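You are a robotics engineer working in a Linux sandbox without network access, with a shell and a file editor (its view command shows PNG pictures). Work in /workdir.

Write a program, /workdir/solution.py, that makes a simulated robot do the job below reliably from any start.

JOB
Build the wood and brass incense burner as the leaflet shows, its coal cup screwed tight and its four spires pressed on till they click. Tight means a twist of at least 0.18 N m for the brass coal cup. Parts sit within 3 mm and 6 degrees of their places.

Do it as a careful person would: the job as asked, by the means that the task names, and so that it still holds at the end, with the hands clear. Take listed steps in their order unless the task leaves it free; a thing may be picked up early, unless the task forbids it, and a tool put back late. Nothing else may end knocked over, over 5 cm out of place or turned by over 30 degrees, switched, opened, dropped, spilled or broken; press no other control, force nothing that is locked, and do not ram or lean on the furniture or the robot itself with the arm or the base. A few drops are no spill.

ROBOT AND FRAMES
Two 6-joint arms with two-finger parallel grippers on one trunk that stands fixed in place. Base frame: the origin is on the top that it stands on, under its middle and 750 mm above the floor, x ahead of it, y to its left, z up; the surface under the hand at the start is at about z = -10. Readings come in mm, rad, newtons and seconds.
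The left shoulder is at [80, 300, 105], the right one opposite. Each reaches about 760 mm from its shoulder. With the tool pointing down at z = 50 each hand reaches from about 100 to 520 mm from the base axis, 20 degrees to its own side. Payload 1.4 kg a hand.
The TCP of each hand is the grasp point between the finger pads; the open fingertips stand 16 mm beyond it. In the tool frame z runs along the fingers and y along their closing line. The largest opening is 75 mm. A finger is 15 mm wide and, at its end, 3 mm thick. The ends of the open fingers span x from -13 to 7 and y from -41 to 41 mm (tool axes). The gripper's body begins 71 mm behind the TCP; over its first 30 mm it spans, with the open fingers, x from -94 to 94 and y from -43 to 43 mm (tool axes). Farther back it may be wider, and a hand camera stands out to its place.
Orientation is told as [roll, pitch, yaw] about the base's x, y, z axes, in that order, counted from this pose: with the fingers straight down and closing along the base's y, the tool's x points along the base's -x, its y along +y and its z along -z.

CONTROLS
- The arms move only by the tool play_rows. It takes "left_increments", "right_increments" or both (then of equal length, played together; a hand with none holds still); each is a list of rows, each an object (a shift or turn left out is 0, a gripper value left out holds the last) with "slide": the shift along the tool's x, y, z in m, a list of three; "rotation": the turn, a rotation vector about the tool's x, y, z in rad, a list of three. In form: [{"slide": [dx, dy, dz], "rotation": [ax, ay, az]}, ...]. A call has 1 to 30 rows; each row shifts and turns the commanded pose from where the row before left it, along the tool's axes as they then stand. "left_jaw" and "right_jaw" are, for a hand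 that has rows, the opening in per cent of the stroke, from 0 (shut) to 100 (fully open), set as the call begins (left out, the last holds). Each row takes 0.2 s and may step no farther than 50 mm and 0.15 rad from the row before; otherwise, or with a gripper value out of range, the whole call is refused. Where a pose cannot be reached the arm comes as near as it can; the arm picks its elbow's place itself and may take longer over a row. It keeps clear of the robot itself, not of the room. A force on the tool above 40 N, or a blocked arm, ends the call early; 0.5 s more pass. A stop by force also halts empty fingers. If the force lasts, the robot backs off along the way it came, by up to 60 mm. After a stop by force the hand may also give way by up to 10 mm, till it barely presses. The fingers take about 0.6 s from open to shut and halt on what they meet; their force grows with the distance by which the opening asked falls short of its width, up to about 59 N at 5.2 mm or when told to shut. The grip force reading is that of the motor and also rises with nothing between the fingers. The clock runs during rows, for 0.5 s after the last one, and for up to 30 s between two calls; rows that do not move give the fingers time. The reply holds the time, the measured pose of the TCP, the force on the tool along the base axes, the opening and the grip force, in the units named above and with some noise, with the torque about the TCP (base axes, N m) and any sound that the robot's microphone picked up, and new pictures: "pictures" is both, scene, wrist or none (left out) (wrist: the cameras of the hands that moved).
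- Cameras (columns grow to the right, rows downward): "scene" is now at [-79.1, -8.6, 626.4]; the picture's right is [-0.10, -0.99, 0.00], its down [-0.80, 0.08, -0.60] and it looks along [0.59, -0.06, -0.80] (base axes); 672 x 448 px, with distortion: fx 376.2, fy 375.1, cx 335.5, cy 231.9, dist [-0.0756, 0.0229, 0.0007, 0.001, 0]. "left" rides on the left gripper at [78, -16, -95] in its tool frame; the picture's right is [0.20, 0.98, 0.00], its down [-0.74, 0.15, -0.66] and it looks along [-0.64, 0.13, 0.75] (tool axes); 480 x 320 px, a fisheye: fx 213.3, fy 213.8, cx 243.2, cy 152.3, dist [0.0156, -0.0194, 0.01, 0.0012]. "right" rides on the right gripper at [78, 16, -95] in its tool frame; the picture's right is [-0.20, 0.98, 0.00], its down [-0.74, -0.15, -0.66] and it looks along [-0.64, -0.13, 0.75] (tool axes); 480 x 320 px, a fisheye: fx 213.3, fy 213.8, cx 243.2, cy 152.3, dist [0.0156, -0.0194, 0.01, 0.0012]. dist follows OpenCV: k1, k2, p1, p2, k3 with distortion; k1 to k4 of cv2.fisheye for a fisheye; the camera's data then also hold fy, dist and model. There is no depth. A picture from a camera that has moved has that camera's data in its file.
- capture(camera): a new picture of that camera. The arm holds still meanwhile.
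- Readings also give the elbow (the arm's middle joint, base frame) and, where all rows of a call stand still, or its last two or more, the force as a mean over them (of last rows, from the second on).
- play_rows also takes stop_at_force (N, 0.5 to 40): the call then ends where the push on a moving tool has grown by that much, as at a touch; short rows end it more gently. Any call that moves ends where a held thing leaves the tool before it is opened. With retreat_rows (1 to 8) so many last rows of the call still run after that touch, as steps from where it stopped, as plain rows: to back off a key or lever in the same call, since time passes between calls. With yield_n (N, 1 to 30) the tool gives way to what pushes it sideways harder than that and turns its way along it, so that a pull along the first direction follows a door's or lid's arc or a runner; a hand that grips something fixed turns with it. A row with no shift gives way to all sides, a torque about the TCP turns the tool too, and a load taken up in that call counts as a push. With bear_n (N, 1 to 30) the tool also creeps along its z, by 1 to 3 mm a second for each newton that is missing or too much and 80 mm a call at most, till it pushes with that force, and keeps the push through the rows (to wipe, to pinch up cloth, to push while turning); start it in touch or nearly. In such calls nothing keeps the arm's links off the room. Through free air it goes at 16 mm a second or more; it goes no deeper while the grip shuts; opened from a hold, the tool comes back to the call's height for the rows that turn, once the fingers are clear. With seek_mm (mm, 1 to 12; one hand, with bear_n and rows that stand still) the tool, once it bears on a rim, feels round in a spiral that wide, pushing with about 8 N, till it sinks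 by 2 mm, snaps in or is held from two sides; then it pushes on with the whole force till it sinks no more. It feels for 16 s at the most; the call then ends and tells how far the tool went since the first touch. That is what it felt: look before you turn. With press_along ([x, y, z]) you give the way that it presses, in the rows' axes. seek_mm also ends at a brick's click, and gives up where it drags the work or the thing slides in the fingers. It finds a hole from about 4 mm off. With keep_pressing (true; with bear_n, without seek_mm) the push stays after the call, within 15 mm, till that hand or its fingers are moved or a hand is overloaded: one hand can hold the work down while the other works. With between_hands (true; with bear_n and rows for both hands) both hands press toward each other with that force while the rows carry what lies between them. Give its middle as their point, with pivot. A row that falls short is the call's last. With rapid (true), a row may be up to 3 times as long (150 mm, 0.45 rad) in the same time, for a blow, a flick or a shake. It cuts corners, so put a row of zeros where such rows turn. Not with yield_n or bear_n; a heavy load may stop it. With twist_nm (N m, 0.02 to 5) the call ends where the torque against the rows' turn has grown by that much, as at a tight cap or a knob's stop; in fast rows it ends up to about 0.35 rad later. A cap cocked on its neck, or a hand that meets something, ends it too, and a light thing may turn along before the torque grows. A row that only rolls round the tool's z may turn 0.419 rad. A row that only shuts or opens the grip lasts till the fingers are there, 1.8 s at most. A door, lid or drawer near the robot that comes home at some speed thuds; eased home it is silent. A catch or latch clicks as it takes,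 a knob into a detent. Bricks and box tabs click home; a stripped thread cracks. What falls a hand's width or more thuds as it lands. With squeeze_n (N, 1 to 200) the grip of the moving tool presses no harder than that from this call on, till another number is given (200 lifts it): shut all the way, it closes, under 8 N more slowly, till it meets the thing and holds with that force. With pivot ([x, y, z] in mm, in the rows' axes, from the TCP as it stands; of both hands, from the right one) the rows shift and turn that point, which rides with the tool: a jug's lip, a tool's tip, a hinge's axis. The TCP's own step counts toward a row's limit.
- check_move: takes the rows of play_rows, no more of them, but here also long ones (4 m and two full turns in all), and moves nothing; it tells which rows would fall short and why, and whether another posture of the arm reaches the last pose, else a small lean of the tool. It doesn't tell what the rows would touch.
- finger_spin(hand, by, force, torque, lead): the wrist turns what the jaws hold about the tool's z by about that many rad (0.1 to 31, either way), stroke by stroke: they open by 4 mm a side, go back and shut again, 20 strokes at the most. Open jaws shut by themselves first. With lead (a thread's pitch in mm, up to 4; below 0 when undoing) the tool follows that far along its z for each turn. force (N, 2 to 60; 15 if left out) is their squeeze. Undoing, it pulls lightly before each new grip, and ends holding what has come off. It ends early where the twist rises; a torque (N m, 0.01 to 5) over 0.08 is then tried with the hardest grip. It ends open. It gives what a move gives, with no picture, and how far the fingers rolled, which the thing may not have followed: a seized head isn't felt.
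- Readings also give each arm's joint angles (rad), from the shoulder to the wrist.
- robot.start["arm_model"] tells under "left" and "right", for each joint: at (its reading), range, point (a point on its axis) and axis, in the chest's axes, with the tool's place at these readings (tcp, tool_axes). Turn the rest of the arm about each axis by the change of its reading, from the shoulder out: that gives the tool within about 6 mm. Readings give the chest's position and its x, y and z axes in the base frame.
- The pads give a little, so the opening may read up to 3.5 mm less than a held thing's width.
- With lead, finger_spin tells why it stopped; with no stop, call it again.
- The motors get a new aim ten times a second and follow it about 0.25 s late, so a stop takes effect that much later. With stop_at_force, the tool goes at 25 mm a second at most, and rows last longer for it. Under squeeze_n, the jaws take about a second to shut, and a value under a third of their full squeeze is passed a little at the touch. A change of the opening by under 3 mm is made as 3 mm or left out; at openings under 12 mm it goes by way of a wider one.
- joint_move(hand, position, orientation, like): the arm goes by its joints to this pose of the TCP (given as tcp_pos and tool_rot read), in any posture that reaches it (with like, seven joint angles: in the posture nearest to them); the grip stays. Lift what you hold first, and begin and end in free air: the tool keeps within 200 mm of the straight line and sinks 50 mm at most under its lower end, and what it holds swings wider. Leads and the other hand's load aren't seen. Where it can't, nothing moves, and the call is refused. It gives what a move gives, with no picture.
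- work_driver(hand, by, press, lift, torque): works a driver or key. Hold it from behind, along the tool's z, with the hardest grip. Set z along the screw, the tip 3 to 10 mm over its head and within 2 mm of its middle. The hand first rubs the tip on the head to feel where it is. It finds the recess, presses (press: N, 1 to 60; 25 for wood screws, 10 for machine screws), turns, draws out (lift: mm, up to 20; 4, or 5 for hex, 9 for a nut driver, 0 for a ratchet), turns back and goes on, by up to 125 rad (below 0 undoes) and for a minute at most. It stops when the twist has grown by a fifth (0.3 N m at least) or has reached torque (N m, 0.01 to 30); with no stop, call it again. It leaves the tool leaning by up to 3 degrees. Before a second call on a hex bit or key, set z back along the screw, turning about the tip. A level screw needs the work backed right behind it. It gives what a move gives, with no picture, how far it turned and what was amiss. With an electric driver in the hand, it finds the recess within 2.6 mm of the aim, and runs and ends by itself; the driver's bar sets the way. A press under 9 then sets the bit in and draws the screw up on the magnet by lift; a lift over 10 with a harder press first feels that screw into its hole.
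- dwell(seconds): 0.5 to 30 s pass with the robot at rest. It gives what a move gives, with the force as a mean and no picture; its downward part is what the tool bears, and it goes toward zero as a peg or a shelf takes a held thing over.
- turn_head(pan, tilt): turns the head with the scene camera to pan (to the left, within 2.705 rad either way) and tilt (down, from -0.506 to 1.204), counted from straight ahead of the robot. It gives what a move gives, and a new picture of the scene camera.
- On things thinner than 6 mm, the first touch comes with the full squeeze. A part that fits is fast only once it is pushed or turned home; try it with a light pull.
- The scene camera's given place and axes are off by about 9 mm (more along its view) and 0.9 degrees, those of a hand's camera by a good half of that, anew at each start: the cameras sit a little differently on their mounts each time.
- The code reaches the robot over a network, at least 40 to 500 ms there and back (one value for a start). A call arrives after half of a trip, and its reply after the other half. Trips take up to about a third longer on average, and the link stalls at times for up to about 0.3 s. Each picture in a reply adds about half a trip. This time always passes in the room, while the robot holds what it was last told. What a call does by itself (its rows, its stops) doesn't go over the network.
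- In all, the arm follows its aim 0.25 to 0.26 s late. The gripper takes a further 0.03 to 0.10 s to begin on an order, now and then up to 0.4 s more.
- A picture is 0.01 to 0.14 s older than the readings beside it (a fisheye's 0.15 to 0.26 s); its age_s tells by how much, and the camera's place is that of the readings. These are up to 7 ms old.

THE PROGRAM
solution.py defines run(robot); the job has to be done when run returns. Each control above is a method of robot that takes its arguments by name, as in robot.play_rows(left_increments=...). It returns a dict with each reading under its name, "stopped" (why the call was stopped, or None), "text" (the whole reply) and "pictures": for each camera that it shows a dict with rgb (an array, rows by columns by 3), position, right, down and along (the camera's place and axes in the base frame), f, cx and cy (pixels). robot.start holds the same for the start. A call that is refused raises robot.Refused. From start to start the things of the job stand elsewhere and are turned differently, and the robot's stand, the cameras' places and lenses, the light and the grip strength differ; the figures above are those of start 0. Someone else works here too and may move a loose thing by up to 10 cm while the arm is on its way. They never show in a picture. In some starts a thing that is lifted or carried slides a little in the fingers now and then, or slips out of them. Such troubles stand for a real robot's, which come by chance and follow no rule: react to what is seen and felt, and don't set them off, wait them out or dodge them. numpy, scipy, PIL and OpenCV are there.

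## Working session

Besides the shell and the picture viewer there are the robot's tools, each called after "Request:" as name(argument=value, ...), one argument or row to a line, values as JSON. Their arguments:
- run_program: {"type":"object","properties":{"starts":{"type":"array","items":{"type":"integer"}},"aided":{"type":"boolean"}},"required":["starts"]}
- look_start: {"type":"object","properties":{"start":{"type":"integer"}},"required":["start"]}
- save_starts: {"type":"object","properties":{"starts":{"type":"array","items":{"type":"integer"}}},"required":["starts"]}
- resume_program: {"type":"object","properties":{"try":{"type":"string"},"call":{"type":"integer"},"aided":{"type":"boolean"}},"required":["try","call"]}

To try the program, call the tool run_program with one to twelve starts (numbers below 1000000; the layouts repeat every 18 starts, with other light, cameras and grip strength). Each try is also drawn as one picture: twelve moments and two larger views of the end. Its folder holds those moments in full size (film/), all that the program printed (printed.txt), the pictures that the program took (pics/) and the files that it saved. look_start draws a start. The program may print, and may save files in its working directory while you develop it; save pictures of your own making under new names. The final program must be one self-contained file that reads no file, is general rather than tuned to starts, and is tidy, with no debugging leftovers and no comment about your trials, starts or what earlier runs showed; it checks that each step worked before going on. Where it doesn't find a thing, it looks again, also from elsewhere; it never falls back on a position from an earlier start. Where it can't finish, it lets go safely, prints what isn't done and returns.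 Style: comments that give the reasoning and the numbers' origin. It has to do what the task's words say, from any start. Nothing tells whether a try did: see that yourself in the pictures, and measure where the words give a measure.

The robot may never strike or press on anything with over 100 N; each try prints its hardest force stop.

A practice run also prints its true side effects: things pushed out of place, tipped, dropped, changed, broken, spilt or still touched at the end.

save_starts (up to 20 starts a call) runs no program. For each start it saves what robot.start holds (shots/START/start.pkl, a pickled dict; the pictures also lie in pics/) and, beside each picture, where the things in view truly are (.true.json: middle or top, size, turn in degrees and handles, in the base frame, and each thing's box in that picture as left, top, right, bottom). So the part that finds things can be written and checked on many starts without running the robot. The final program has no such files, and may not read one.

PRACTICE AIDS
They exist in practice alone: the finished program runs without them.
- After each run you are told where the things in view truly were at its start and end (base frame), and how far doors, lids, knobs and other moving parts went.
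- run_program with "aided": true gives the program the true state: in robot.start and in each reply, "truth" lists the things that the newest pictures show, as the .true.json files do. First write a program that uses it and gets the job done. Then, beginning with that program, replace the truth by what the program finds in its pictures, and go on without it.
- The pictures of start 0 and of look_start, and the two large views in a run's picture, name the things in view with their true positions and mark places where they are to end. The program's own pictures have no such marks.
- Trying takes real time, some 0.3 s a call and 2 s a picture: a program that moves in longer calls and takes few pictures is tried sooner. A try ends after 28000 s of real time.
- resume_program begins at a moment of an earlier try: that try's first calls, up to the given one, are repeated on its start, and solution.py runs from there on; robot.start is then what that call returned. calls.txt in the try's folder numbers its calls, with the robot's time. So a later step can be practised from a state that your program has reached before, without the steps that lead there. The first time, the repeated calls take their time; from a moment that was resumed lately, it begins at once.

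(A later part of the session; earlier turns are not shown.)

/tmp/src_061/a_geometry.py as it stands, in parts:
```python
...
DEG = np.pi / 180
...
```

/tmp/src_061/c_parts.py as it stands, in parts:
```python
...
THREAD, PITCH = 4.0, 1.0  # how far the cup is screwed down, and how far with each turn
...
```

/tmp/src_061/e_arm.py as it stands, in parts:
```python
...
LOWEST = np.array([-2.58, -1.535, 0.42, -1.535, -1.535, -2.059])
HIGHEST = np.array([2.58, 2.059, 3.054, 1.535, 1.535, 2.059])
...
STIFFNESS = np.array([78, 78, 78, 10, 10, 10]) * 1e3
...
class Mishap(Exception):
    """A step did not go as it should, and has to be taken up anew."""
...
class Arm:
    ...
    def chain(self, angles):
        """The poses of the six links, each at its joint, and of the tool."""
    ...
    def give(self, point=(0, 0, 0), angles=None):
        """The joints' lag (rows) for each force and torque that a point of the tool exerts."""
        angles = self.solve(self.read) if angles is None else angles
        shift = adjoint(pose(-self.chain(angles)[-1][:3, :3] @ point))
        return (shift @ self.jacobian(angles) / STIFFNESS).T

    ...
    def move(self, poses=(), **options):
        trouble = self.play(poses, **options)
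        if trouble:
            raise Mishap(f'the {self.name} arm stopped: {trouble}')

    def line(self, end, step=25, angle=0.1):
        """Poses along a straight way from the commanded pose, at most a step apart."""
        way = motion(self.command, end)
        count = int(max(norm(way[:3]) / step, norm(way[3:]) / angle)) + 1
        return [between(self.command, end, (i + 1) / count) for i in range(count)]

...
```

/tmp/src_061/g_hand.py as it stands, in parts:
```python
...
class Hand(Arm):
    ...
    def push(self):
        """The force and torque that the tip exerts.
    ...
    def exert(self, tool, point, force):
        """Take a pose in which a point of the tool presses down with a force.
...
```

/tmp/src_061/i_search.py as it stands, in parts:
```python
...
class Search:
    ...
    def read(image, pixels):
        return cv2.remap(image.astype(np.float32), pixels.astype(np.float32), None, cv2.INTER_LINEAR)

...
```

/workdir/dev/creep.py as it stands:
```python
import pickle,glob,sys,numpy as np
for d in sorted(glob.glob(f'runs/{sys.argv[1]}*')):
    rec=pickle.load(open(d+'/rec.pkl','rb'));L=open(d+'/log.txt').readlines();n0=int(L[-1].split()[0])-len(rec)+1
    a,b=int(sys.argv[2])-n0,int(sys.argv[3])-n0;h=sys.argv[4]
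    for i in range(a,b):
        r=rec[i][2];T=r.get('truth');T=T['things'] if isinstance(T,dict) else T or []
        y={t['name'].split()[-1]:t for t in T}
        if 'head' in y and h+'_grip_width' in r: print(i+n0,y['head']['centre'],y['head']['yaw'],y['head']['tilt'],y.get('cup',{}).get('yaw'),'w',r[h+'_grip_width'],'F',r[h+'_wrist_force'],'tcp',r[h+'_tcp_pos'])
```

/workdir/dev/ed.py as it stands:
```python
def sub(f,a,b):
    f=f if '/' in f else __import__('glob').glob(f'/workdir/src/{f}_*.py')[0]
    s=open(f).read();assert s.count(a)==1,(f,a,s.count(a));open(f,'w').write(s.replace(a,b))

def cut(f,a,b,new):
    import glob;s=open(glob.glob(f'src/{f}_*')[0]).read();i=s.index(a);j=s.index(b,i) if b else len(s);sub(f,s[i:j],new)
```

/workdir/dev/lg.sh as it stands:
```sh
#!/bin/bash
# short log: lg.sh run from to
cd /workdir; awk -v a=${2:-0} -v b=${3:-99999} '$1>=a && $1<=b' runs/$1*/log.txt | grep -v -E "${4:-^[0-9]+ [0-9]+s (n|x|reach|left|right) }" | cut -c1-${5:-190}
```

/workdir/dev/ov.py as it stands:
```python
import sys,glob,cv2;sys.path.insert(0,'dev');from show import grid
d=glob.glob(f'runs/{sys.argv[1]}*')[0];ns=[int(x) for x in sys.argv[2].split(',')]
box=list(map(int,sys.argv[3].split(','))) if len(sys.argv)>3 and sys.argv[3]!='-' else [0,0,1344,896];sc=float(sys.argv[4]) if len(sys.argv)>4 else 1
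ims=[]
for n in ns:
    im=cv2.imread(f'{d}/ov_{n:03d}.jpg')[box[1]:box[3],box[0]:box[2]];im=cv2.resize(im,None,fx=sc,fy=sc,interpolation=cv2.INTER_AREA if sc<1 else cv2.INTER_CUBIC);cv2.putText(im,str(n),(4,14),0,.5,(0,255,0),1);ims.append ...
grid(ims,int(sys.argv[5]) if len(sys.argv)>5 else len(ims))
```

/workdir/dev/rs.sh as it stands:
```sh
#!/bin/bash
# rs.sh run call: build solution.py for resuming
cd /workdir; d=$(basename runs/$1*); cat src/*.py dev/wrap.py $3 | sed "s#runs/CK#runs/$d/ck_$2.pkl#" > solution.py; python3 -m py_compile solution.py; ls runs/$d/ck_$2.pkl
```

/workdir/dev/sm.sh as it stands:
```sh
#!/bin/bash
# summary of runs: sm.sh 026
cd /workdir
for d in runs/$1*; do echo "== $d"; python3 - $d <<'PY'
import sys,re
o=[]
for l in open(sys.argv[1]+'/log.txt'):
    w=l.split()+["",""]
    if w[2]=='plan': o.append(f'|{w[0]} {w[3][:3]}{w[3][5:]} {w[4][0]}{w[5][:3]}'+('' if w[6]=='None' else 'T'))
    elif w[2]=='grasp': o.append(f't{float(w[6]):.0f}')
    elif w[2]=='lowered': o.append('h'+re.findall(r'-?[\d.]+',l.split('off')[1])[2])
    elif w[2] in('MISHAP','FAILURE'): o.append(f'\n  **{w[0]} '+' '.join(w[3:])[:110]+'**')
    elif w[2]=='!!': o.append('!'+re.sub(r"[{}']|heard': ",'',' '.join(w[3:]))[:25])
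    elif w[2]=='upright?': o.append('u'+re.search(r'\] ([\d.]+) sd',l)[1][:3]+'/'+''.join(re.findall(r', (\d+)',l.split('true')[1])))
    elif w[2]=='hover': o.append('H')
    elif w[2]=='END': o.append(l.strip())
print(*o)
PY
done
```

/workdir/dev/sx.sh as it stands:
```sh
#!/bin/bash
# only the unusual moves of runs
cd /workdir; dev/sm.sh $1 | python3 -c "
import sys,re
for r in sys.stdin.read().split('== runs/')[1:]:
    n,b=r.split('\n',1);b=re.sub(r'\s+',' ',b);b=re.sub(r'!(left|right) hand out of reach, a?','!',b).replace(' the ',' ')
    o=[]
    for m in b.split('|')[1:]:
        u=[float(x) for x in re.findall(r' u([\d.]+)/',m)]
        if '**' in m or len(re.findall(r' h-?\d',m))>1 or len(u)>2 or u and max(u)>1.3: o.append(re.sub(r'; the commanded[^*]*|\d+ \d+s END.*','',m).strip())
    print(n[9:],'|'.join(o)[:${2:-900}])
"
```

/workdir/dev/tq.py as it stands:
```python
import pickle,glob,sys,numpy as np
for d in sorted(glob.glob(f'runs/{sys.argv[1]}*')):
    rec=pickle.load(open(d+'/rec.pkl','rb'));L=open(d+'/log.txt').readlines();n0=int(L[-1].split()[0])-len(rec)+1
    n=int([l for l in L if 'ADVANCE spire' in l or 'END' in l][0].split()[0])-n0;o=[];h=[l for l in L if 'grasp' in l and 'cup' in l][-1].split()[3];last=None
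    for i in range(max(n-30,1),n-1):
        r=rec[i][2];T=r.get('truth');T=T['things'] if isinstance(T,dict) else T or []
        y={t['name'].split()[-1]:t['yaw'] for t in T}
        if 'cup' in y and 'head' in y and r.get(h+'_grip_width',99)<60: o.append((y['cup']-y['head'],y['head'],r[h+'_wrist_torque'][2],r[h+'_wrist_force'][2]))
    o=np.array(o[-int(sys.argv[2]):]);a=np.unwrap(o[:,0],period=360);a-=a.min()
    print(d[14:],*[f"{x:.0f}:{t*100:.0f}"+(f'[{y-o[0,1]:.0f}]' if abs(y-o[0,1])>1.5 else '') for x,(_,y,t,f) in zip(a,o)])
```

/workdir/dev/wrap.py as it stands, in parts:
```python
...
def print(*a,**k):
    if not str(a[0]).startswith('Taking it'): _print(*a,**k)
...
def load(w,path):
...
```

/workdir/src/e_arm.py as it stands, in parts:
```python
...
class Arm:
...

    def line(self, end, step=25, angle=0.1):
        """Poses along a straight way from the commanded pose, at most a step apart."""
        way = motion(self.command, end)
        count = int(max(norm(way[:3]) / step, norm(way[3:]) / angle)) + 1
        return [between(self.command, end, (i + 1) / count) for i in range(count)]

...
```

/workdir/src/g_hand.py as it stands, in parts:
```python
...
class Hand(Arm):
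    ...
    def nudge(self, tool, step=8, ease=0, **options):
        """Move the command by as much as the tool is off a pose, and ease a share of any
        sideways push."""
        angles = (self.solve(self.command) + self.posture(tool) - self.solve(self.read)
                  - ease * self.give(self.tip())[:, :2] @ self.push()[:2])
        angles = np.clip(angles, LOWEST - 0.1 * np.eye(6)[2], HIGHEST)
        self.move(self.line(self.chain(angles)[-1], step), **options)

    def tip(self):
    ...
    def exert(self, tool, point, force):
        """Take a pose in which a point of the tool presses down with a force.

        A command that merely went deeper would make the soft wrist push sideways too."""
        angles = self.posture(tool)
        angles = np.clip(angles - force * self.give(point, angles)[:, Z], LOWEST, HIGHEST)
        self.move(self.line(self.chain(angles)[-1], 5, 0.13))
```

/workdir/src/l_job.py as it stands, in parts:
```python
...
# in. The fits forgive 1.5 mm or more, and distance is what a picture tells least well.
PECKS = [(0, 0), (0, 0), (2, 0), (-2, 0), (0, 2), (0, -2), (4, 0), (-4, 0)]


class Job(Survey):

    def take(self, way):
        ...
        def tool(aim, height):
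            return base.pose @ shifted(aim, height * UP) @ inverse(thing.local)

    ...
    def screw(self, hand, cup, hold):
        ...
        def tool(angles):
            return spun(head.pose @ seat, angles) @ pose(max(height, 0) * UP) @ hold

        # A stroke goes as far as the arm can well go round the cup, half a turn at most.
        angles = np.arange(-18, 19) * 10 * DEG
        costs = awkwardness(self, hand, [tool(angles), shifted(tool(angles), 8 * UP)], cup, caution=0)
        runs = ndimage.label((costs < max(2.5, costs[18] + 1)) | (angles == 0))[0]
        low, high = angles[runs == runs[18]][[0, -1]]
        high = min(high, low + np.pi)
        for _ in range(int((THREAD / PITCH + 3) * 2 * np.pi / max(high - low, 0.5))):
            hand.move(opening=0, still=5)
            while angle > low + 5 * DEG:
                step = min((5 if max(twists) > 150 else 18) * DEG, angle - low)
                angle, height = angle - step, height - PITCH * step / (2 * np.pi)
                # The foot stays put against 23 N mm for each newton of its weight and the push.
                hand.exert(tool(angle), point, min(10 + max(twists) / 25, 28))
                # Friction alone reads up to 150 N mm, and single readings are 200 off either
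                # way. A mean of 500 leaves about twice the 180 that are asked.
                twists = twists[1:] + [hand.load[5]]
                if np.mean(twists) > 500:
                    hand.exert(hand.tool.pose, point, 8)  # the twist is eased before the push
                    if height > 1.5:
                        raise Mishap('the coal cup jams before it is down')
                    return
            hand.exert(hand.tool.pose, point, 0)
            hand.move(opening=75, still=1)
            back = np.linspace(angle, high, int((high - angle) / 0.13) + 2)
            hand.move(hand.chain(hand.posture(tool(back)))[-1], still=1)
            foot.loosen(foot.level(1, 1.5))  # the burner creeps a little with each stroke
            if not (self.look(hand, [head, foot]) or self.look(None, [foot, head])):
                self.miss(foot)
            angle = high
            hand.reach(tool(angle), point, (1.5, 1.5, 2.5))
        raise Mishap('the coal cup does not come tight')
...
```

```bash
cd /workdir && python3 dev/creep.py 062 372 380 left; python3 dev/creep.py 062 385 390 left; python3 - <<'E'
import pickle
rec=pickle.load(open('runs/062_start98/rec.pkl','rb'));n0=233
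for i in (398,399,400):
    n,kw,r=rec[i-n0];print(i,n,kw,r['left_tool_rot'],r['left_joint angles'],r['time_s'],r['stopped'])
print(r['text'][:300])
E
```

```text
372 [419.0, -165.0, 144.0] -15.0 0 -163.0 w 52.9 F [-6.5, 4.1, 11.1] tcp [422.2, -158.2, 181.8]
373 [419.0, -165.0, 144.0] -15.0 0 -172.0 w 52.9 F [-5.6, 5.5, 15.8] tcp [420.9, -158.0, 177.6]
374 [420.0, -165.0, 144.0] -15.0 0 -172.0 w 52.9 F [3.7, -1.9, 4.5] tcp [421.6, -161.7, 187.8]
375 [419.0, -165.0, 144.0] -15.0 1 -173.0 w 74.9 F [5.3, -3.5, 2.0] tcp [420.4, -157.6, 170.8]
376 [419.0, -165.0, 144.0] -14.0 0 -173.0 w 74.9 F [0.2, 1.9, -0.9] tcp [425.4, -157.4, 194.0]
378 [419.0, -165.0, 144.0] -14.0 0 -173.0 w 74.9 F [-1.9, 3.7, -2.5] tcp [422.8, -160.7, 185.1]
379 [419.0, -165.0, 144.0] -14.0 0 -173.0 w 74.9 F [2.4, -5.8, 3.5] tcp [422.6, -160.2, 189.3]
385 [417.0, -165.0, 144.0] -16.0 0 107.0 w 54.4 F [-3.3, 1.9, 16.8] tcp [419.4, -157.3, 178.5]
386 [417.0, -165.0, 144.0] -16.0 0 106.0 w 54.4 F [-4.8, 3.0, 0.2] tcp [421.6, -159.6, 188.8]
387 [417.0, -165.0, 144.0] -16.0 0 106.0 w 74.9 F [-2.4, 2.0, -0.6] tcp [418.4, -157.7, 175.7]
388 [417.0, -165.0, 144.0] -16.0 0 106.0 w 74.9 F [-0.9, 1.1, -0.4] tcp [423.0, -157.6, 192.3]
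398 play_rows {'left_increments': [{'slide': [0.0043, -0.0002, 0.0024], 'rotation': [0.0238, 0.0105, 0.0061]}, {'slide': [0.0042, -0.0002, 0.0024], 'rotation': [0.0239, 0.0105, 0.0061]}, {'slide': [0.0042, -0.0001, 0.0024], 'rotation': [0.0238, 0.0104, 0.0061]}, {'slide': [0.0042, -0.0002, 0.0026], 'rotation': [0.0238, 0.0105, 0.0061]}, {'slide': [0.0042, -0.0, 0.0025], 'rotation': [0.0239, 0.0105, 0.0061]}, {'slide': [0.0041, -0.0001, 0.0026], 'rotation': [0.0238, 0.0105, 0.0061]}]} [-0.051, -1.014, -1.703] [0.733, 1.0, 0.0, 0.328, 1.121, 0.756, -0.689] 614.6 None
399 play_rows {'left_increments': [{'slide': [-0.0044, -0.0006, -0.0021], 'rotation': [-0.0018, -0.0138, 0.0109]}, {'slide': [-0.0044, -0.0005, -0.0021], 'rotation': [-0.0017, -0.0138, 0.011]}, {'slide': [-0.0045, -0.0005, -0.002], 'rotation': [-0.0018, -0.0139, 0.0109]}, {'slide': [-0.0045, -0.0004, -0.0019], 'rotation': [-0.0018, -0.0138, 0.011]}, {'slide': [-0.0045, -0.0004, -0.0019], 'rotation': [-0.0017, -0.0138, 0.0109]}, {'slide': [-0.0046, -0.0003, -0.0018], 'rotation': [-0.0018, -0.0138, 0.0109]}, {'slide': [-0.0046, -0.0003, -0.0018], 'rotation': [-0.0018, -0.0138, 0.011]}, {'slide': [-0.0046, -0.0002, -0.0017], 'rotation': [-0.0017, -0.0139, 0.0109]}, {'slide': [-0.0046, -0.0001, -0.0016], 'rotation': [-0.0018, -0.0138, 0.011]}, {'slide': [-0.0047, -0.0001, -0.0016], 'rotation': [-0.0018, -0.0138, 0.0109]}, {'slide': [-0.0047, -0.0001, -0.0015], 'rotation': [-0.0017, -0.0138, 0.0109]}, {'slide': [-0.0047, 0.0, -0.0014], 'rotation': [-0.0018, -0.0139, 0.011]}, {'slide': [-0.0047, 0.0001, -0.0014], 'rotation': [-0.0018, -0.0138, 0.0109]}, {'slide': [-0.0047, 0.0001, -0.0013], 'rotation': [-0.0017, -0.0138, 0.011]}, {'slide': [-0.0048, 0.0002, -0.0012], 'rotation': [-0.0018, -0.0138, 0.0109]}, {'slide':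 [-0.0048, 0.0002, -0.0012], 'rotation': [-0.0018, -0.0138, 0.0109]}]} [-0.035, -1.053, -1.745] [0.73, 1.005, 0.0, 0.318, 1.107, 0.712, -0.702] 618.3 None
400 play_rows {'left_jaw': 100.0, 'left_increments': [{'slide': [0.0, -0.0, -0.0], 'rotation': [-0.0, 0.0, -0.0]}]} [-0.134, -1.016, -1.642] [0.728, 0.963, 0.0, 0.471, 1.044, 0.724, -0.681] 619.3 None
time_s: 619.3
left_tcp_pos: [415.6, -158.9, 165.7]
left_tool_rot: [-0.134, -1.016, -1.642]
left_wrist_force: [0.0, 0.6, 2.6]
left_mean force: [-0.28, 0.48, 3.6]
left_wrist_torque: [-0.05, 0.12, -0.01]
left_grip_width: 74.2
left_grasp_force: 0.1
left_joint angles: [0.728, 0.963, 0.0, 0.471, 1.044, 0.
```

```bash
cd /workdir && python3 - <<'E'
exec(open('dev/ed.py').read())
cut('l',"            while angle > low + 5 * DEG:","            hand.move(opening=75, still=1)","""            while angle > low + 2 * DEG and np.mean(twists) < TIGHT:
                step = min((5 if max(twists) > 150 else 18) * DEG, angle - low)
                angle, height = angle - step, height - PITCH * step / (2 * np.pi)
                # The foot stays put against 23 N mm for each newton of its weight and the push.
                hand.exert(tool(angle), point, np.clip(6 + max(twists) / 22, 10, 26))
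                twists = twists[1:] + [hand.load[5]]
            # The wrist is unwound. To go back any farther would loosen the cup again.
            hand.exert(tool(angle + np.mean(twists) / STIFFNESS[5]), point, 0)
            if np.mean(twists) >= TIGHT:
                if height > 1.5:
                    raise Mishap('the coal cup jams before it is down')
                return
""")
sub('l',"""(4, 0), (-4, 0)]
""","""(4, 0), (-4, 0)]
# The mean of three twist readings, in N mm, at which the cup is tight. Friction alone reads up
# to 150, which leaves twice the 180 that are asked; the thread bears 850 and more.
TIGHT = 500
""")
sub('g',"""        angles = np.clip(angles, LOWEST - 0.1 * np.eye(6)[2], HIGHEST)
        self.move(self.line(self.chain(angles)[-1], step), **options)
""","""        self.move(self.line(angles, step, 0.1), **options)
""")
sub('g',"""        angles = np.clip(angles - force * self.give(point, angles)[:, Z], LOWEST, HIGHEST)
        self.move(self.line(self.chain(angles)[-1], 5, 0.13))
""","""        self.move(self.line(angles - force * self.give(point, angles)[:, Z], 5, 0.13))
""")
sub('e','''    def line(self, end, step=25, angle=0.1):
        """Poses along a straight way from the commanded pose, at most a step apart."""
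''','''    def line(self, posture, step, angle):
        """Poses along a straight way from the commanded pose, at most a step and an angle apart."""
        end = self.chain(np.clip(posture, LOWEST - 0.1 * np.eye(6)[2], HIGHEST))[-1]
''')
E
grep -n "\.line(" src/*.py dev/wrap.py | cut -c1-120; dev/rs.sh 059_start98 233
```

```text
src/g_hand.py:93:        self.move(self.line(angles, step, 0.1), **options)
src/g_hand.py:140:        self.move(self.line(angles - force * self.give(point, angles)[:, Z], 5, 0.13))
runs/059_start98/ck_233.pkl
```

Request:
resume_program(
  try="059_start98",
  call=233,
  aided=true,
)

```text
start 98: the program ran to its end; ended at 1416 s after 729 calls; force stops 0; side effects: none; picture: runs/063_start98/film.png
truly, at the start (base frame, mm): incense burner foot middle [432.0, -159.0, 73.0], turned -6.0 degrees; turned pillar middle [237.0, -7.0, 50.0], turned -90.0 degrees; turned pillar middle [237.0, -59.0, 50.0], turned -90.0 degrees; turned pillar middle [185.0, -7.0, 50.0], turned -90.0 degrees; turned pillar middle [185.0, -59.0, 50.0], turned -90.0 degrees; red middle spindle middle [277.0, -251.0, 30.0], turned -93.0 degrees; incense burner head middle [306.0, -515.0, 26.0], turned -102.0 degrees; pierced brass dome middle [432.0, -298.0, 23.0], turned 141.0 degrees; brass coal cup middle [184.0, -357.0, 25.0], turned 91.0 degrees; brass corner spire middle [310.0, 211.0, 6.0], turned -80.0 degrees; brass corner spire middle [308.0, -33.0, 6.0], turned -35.0 degrees; brass corner spire middle [251.0, 101.0, 6.0], turned -78.0 degrees; brass corner spire middle [299.0, 273.0, 6.0], turned 18.0 degrees; leaflet middle [653.0, -120.0, 131.0], turned -94.0 degrees; pillar holder middle [211.0, -33.0, 8.0], turned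 -90.0 degrees; tin of brass polish middle [672.0, -587.0, 12.0], turned -81.0 degrees
truly, at the end (base frame, mm): incense burner foot middle [429.0, -156.0, 73.0], turned -25.0 degrees; turned pillar middle [443.0, -196.0, 84.0], turned -175.0 degrees; turned pillar middle [388.0, -171.0, 84.0], turned -100.0 degrees; turned pillar middle [469.0, -142.0, 84.0], turned -161.0 degrees; turned pillar middle [414.0, -117.0, 84.0], turned -83.0 degrees; red middle spindle middle [428.0, -157.0, 84.0], turned -72.0 degrees; incense burner head middle [428.0, -157.0, 144.0], turned -26.0 degrees; pierced brass dome middle [429.0, -156.0, 210.0], turned 143.0 degrees; brass coal cup middle [429.0, -156.0, 165.0], turned 46.0 degrees; brass corner spire middle [404.0, -87.0, 180.0], turned 125.0 degrees; brass corner spire middle [453.0, -227.0, 180.0], turned -148.0 degrees; brass corner spire middle [498.0, -132.0, 180.0], turned 108.0 degrees; brass corner spire middle [358.0, -181.0, 180.0], turned 124.0 degrees
BUILT
```

```bash
cd /workdir && python3 dev/tq.py 063 16; tail -2 runs/063*/screw.txt; echo; grep -o "^[0-9]* .*foot([^)]*)" runs/063*/log.txt | cut -c1-60 | tr '\n' ';'; dev/sx.sh 063
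```

```text
98 30:-1 13:-3 10:0 10:-3 10:-2 10:-1 10:1 10:3 10:-2 10:1 10:-1 9:21[-9] 8:54[-10] 4:64[-10] 0:87[-10] 0:-2[-10]
10:80,292 10:110,159 11:120,110 11:70,309 11:90,-60 0:-30,-60
11:130,352 12:410,539 10:210,337 16:540,719 26:640,837 26:870,906 0:-20,28

304 431s TRUE foot(429,-160,73 y-8 t0);441 686s TRUE foot(432,-159,73 y-11 t0);471 740s TRUE foot(430,-162,73 y-12 t0);476 748s TRUE foot(433,-159,74 y-15 t0);507 802s TRUE foot(429,-156,73 y-24 t0);98 233 cup l4.1 t58 h3.4 !stopped: stopped in row 2 **489 left arm stopped: stopped in row 23 (left hand): arm was blocked; commanded pose is now measur** t38|514 spi0 l1.1 t90 h7.1 h8. h2.9|612 spi0 r2.0 t30 h9.7 h9.1 h2.4 !snap|669 spi1 l1.2 t90 h9. h9.4 h2.3|868 spi3 r2.0 **872 spire needs another grip **
```

```bash
cd /workdir && python3 dev/creep.py 063 468 492 left; tail -7 runs/063*/screw.txt; dev/lg.sh 063 460 492 'zzz' 130 | grep -v TRUE
```

```text
469 [432.0, -161.0, 144.0] -11.0 0 -180.0 w 74.9 F [-3.5, 6.7, -2.3] tcp [433.6, -157.3, 187.9]
470 [432.0, -161.0, 144.0] -11.0 0 -179.0 w 52.9 F [0.1, -1.5, 0.3] tcp [434.2, -156.8, 185.0]
471 [429.0, -162.0, 144.0] -12.0 0 163.0 w 52.9 F [-0.4, -0.1, 11.5] tcp [432.6, -156.5, 179.6]
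472 [429.0, -162.0, 144.0] -12.0 0 145.0 w 52.9 F [2.5, -3.9, 11.0] tcp [432.9, -156.5, 179.3]
473 [429.0, -162.0, 144.0] -13.0 0 126.0 w 52.9 F [-4.0, 3.5, 6.8] tcp [432.5, -155.9, 177.1]
474 [429.0, -162.0, 144.0] -13.0 0 109.0 w 52.9 F [-4.5, 2.7, 8.2] tcp [432.8, -156.2, 177.4]
475 [432.0, -160.0, 144.0] -15.0 0 100.0 w 52.9 F [-1.5, 2.9, 8.7] tcp [433.5, -152.6, 170.8]
476 [433.0, -160.0, 144.0] -15.0 0 100.0 w 52.9 F [-4.8, 4.0, -0.3] tcp [436.7, -156.9, 183.2]
477 [433.0, -160.0, 144.0] -15.0 0 100.0 w 74.9 F [1.2, -1.4, 0.3] tcp [436.7, -157.0, 183.1]
478 [433.0, -160.0, 144.0] -15.0 0 100.0 w 74.9 F [-0.4, 2.2, -0.2] tcp [432.9, -154.8, 189.1]
480 [433.0, -160.0, 144.0] -15.0 0 100.0 w 74.9 F [1.9, -3.2, 1.8] tcp [433.7, -159.9, 182.9]
481 [433.0, -160.0, 144.0] -15.0 0 100.0 w 74.9 F [1.3, -2.6, 0.8] tcp [435.3, -154.7, 184.1]
482 [433.0, -160.0, 144.0] -15.0 0 100.0 w 74.9 F [-2.5, 3.5, -2.6] tcp [435.0, -154.4, 185.3]
483 [433.0, -160.0, 144.0] -15.0 0 100.0 w 74.9 F [2.2, -2.2, 0.2] tcp [434.0, -155.1, 190.8]
484 [433.0, -160.0, 144.0] -15.0 0 100.0 w 74.9 F [0.5, -0.5, 0.2] tcp [434.5, -155.5, 190.8]
485 [433.0, -160.0, 144.0] -15.0 0 100.0 w 74.9 F [0.0, 1.5, -0.2] tcp [434.5, -155.9, 185.4]
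486 [433.0, -160.0, 144.0] -15.0 0 101.0 w 54.4 F [0.4, 0.8, 1.1] tcp [434.8, -155.1, 185.6]
487 [432.0, -160.0, 144.0] -16.0 0 85.0 w 54.4 F [-2.4, 1.3, 12.0] tcp [433.3, -153.3, 179.3]
488 [432.0, -160.0, 144.0] -16.0 0 68.0 w 54.4 F [-0.5, -1.6, 11.0] tcp [433.8, -152.6, 178.1]
489 [433.0, -161.0, 144.0] -17.0 0 64.0 w 54.4 F [0.2, 0.1, 1.4] tcp [435.5, -156.5, 182.8]
490 [433.0, -161.0, 144.0] -17.0 0 64.0 w 73.4 F [-0.6, 1.3, 0.3] tcp [432.8, -152.8, 173.7]
491 [433.0, -161.0, 144.0] -17.0 0 64.0 w 73.4 F [-0.1, 1.0, -0.3] tcp [422.4, -135.8, 198.7]
11:70,255 11:80,118 10:60,134 10:-10,108 10:-20,-81 0:30,-59
10:120,138 11:0,105 11:100,158 11:-10,90 11:110,139 0:40,-135
11:20,256 11:10,166 11:30,147 10:50,34 10:60,-186 0:-20,-205
10:60,273 10:70,250 10:60,240 10:50,165 10:30,-77 0:0,-33
10:40,282 10:120,147 11:60,142 11:60,156 11:-10,100 0:10,-40
10:80,292 10:110,159 11:120,110 11:70,309 11:90,-60 0:-30,-60
11:130,352 12:410,539 10:210,337 16:540,719 26:640,837 26:870,906 0:-20,28
468 732s   pic25 l: head+77(0.7,0.1)
469 733s reach 1 [-0.5 0.5 -0.7] push [-0. -0.5 -0.3]
479 753s   pic26 l: head+76(1.2,1.6)
485 758s reach 6 [-0.1 -0.1 1.2] push [ 0.1 -0.3 -0.4]
489 772s !! {'stopped': 'stopped in row 23 (left hand): the arm was blocked; the commanded pose is now the measured one', 'stopped
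489 772s MISHAP the left arm stopped: stopped in row 23 (left hand): the arm was blocked; the commanded pose is now the measured o
492 775s   pic27 l: head+76(1.7,0.3) cup+94(0.4,-0.3) pilla1+86(0.6,-0.1)
492 775s DISENGAGE
```

```bash
cd /workdir && for d in runs/05[3-9]* runs/04[5-9]*; do [ -f $d/screw.txt ] && echo -n "${d#runs/*start}:$(wc -l < $d/screw.txt)/$(grep 'grasp.*cup' $d/log.txt | awk '{printf "%s%.0f,",substr($4,1,1),$7}')$(grep 'plan cup' $d/log.txt | awk '{printf "%.1f,",$6}') "; done; echo; dev/lg.sh 063 612 650 '    n |reach' 175
```

```text
72:14/r28,1.3, 87:11/r28,1.4, 89:12/r28,1.3, 92:12/r38,1.2, 96:17/r38,2.1, 97:12/l38,r28,5.0,1.2, 100:15/r38,1.8, 101:12/r28,1.0, 102:10/r28,1.0, 103:11/r38,1.1, 88:10/r28,0.8, 90:12/r38,1.2, 91:13/r28,1.2, 93:13/r38,1.2, 94:11/r28,1.0, 95:12/l48,1.6, 98:19/l58,4.1, 99:12/r38,1.2, 
612 940s   pic42 l: head+96(1.1,-0.0) spire0+49(0.9,0.4) cup+70(0.2,0.1) pilla2+84(0.1,-0.0)
612 940s ADVANCE spire
612 940s sits spire0 False [-0.4 -3.3 2.7] 0.62
612 940s plan spire0 right 2.07 None 0.07
617 952s   pic43 r: foot+89(2.6,-0.6) head+88(0.3,0.1) cup+60(0.2,-0.1) spire0-0 pilla3+0(0.1,-0.0) pilla2+94(0.0,0.0) pilla0+76(0.1,-0.2)
619 955s   pic44 r: foot+93(0.7,-0.0) head+87(0.1,-0.1) cup+57(0.1,-0.1) spire0-0 pilla3+0(0.0,-0.0) pilla2+94(0.0,-0.0) pilla0+89(0.1,-0.1)
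621 957s   pic45 r: foot+94(1.2,0.1) head+88(0.2,-0.2) spire0-0 pilla2+94(0.1,-0.0) cup+65(0.1,-0.0) pilla3+0(0.0,-0.0) pilla0+79(0.1,-0.1)
623 961s grasp right spire0 tilt 29.85 push [ 0.3 -0.2 -0.2] tz 3 20 F [-0.5 -0.1 -0.6] w 13.7
625 962s   pic46 r: spire0-28
625 962s place right spire0 
628 964s   pic47 r: foot+87(0.4,-0.1) head+90(0.1,0.0) cup+62(0.1,0.0) pilla3+0(0.0,-0.0) pilla2+95(0.0,-0.0) spire0-41 pilla0+79(0.1,-0.1)
629 964s   pic48 s: foot+88(0.5,-0.0) head+81(0.6,0.1) cup+67(0.0,0.0)
631 966s   pic49 r: foot+91(0.3,0.0) head+90(0.2,-0.0) pilla3+0(0.1,-0.0) cup+62(0.1,-0.0) pilla2+93(0.0,0.0) spire0+51(0.7,0.1) pilla0+89(0.1,-0.1)
635 970s lower off [-0.1 0.3 12.5] [ 0. -0.2 0.1] push [ 0.1 0.2 -0.3] tz -1 10 F [-0.4 -0.4 -0.4] w 13.7 sd [0.8 1. 0.8 1.4 0.8 3.2]
636 972s n off [-0.2 0.3 9.9] [-0. 0. 0.2] push [ 0.1 0.2 -0.2] tz -31 -50 F [ 0.3 0.2 -1.1] w 13.7
637 973s n off [-0.1 0.3 9.8] [ 0.3 -0. 0.2] push [ 0.4 0.3 -1.2] tz -56 -20 F [-0.4 -0.7 -2.5] w 13.7
638 974s n off [-0.3 0.4 9.8] [ 0.7 -0.1 -0.1] push [ 0.7 0.2 -2.2] tz -25 30 F [-0.2 0.7 -2.9] w 13.7
639 976s n off [0.3 0.1 9.7] [ 0.6 0. -0.2] push [ 0.6 0.1 -3.2] tz -6 -50 F [3.8 0.1 0.5] w 13.7
639 976s lowered None off [0.3 0.1 9.7] [ 0.6 0. -0.2] push [ 0.6 0.1 -3.2] tz -6 -50 F [3.8 0.1 0.5] w 13.7
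640 976s   pic50 r: foot+93(1.1,0.2) head+87(0.4,-0.0) pilla3+0(0.0,-0.0) pilla2+95(0.0,0.0) spire0+56(0.0,0.1) pilla0+84(0.1,-0.1) cup+54(0.1,-0.0)
641 978s x (0,) off [-0.5 0.4 10.4] [0.3 0.1 0.1] push [-0.3 -0.1 0.8] tz -18 10 F [-0. -0. 1.3] w 13.7
642 978s n off [-0. 0.2 13.3] [0.4 0.1 0. ] push [-0.3 -0.2 0.5] tz -21 0 F [1.1 1. 2.3] w 13.7
642 978s lower off [-0. 0.1 13.3] [0.4 0.1 0. ] push [-0.3 -0.2 0.5] tz -21 0 F [1.1 1. 2.3] w 13.7 sd [0.6 0.9 0.6 1.9 0.8 3.3]
643 980s n off [-0.3 -0.5 11.9] [-0.3 0. 0. ] push [ 0.1 -0. -0. ] tz -14 -50 F [0.6 0.3 1.4] w 13.7
644 981s n off [-0.4 -0.2 9.6] [-0.2 -0. 0.1] push [ 0.2 -0. -0.1] tz -24 -20 F [-1.6 -0.7 -1.4] w 13.7
645 982s n off [0.7 0.4 9.2] [ 0.3 -0. -0. ] push [ 0.4 0.1 -0.9] tz -30 10 F [-0.2 0.3 -1.6] w 13.7
646 983s n off [0.4 0.4 9.1] [ 0.6 -0.2 0. ] push [ 0.6 0.2 -1.8] tz -40 -10 F [-0.1 -0.5 -1.2] w 13.7
647 984s n off [-0.4 0.7 9.1] [ 0.7 -0.2 0.1] push [ 0.7 0.1 -2.8] tz -48 30 F [ 0.5 0.5 -3.2] w 13.7
648 985s n off [-0. 0.5 9.1] [ 0.4 -0.1 -0.1] push [ 0.6 0.1 -3.8] tz -24 10 F [ 0.7 1.1 -2.6] w 13.7
648 985s lowered None off [-0. 0.5 9.1] [ 0.4 -0.1 -0.1] push [ 0.6 0.1 -3.8] tz -24 10 F [ 0.7 1.1 -2.6] w 13.7
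649 985s   pic51 r: foot+94(0.1,0.2) head+90(0.1,0.0) pilla3+0(0.0,-0.0) pilla2+96(0.0,0.0) cup+48(0.0,-0.0) spire0+62(0.1,-0.0) pilla0+86(0.1,-0.1)
650 987s x (0,) off [ 0.4 -0.3 12.5] [ 0.5 -0.2 -0.3] push [ 0.1 0.1 -0.2] tz -6 -50 F [-0.3 -0.8 0.5] w 13.7
```

```bash
cd /workdir && dev/lg.sh 063 514 612 '    n |reach|TRUE|    x ' 135 | tail -22 | grep -v "lower off"; python3 dev/ov.py 063 38,42,45,49 - 0.6 2
```

```text
593 917s n off [-0. 0.1 13.5] [ 0.1 -0.3 -0. ] push [ 0.8 -1.1 -0.2] tz -12 -10 F [-0.5 0.3 -0.3] w 14.0
594 918s n off [-0.1 1.3 12.3] [ 0.1 -0.3 0.1] push [ 0.6 -1.4 -0.4] tz 47 0 F [-1.2 1.5 0.1] w 14.0
595 920s n off [ 0.2 -0.9 9.9] [ 0. -0.2 0. ] push [ 0.5 -0.7 -0.4] tz -30 -20 F [-0.3 1. 0.3] w 14.0
596 921s n off [ 0.1 -0.5 8.2] [ 0.1 0.1 -0.1] push [ 0.8 -1.1 -0.4] tz -22 10 F [-0.8 -0. -0.6] w 14.0
597 922s n off [0.2 1.4 6. ] [-0. 0.1 0.1] push [ 0.5 -1.3 -0.4] tz 43 50 F [-0.3 3.4 -1.8] w 14.0
598 923s n off [-0.1 -0.5 5.3] [-0.1 -0.2 -0. ] push [ 0.9 -1.7 -0.5] tz 27 -40 F [-0.4 -0.1 -1.7] w 14.0
599 924s n off [ 0.1 -0.3 3.7] [-0.1 -0.4 0. ] push [ 0.4 -0.8 -0.7] tz 24 10 F [ 0.3 0.7 -0.9] w 14.0
600 926s n off [ 0.4 -0.7 3.5] [-0. -0.6 0. ] push [ 0.3 -0.3 -1. ] tz -15 0 F [ 0.2 0.5 -0.8] w 14.0
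601 927s n off [ 0.4 -0.4 3.5] [-0.1 -0.6 0. ] push [ 0.3 -0.4 -1.3] tz -17 -10 F [ 0.7 -0.5 -1.4] w 14.0
602 928s n off [ 0.6 -0.5 3.3] [ 0. -0.4 -0.1] push [ 0.3 -0.4 -1.6] tz -10 -40 F [ 1.1 -0.7 -1.3] w 14.0
603 929s n off [0.7 1.1 2.8] [ 0. -0.4 0.1] push [-0.1 -0.4 -1.8] tz 41 20 F [ 1.4 -0. -2.8] w 14.0
604 930s n off [ 0.5 -0.1 2.8] [ 0. -0.4 0. ] push [ 0.5 -0.7 -2.1] tz -3 -20 F [-0.2 0.1 -1.7] w 14.0
605 931s n off [0.5 0.5 3. ] [ 0.2 -0.5 0.1] push [ 0.4 -0.9 -2.4] tz 20 0 F [-0.7 0.9 -2.5] w 14.0
606 933s n off [0.6 0.7 2.6] [ 0.1 -0.6 -0. ] push [ 0. -0.4 -2.7] tz 48 30 F [ 0.4 -0.9 -4.4] w 14.0
607 934s n off [0.4 0.6 2.9] [-0.1 -0.6 0.1] push [ 0.3 -0.6 -3. ] tz 42 -80 F [ 1.3 -2. -0.6] w 14.0
607 934s lowered None off [0.4 0.6 2.9] [-0.1 -0.6 0.1] push [ 0.3 -0.6 -3. ] tz 42 -80 F [ 1.3 -2. -0.6] w 14.0
608 934s   pic41 l: head+94(0.4,-0.1) spind+80(0.1,-0.0) pilla2+78(0.1,-0.0) pilla3+54(0.0,-0.0) pilla0+89(0.1,-0.1) spire0-28 cup+93(0
612 940s   pic42 l: head+96(1.1,-0.0) spire0+49(0.9,0.4) cup+70(0.2,0.1) pilla2+84(0.1,-0.0)
612 940s ADVANCE spire
612 940s sits spire0 False [-0.4 -3.3 2.7] 0.62
612 940s plan spire0 right 2.07 None 0.07
```

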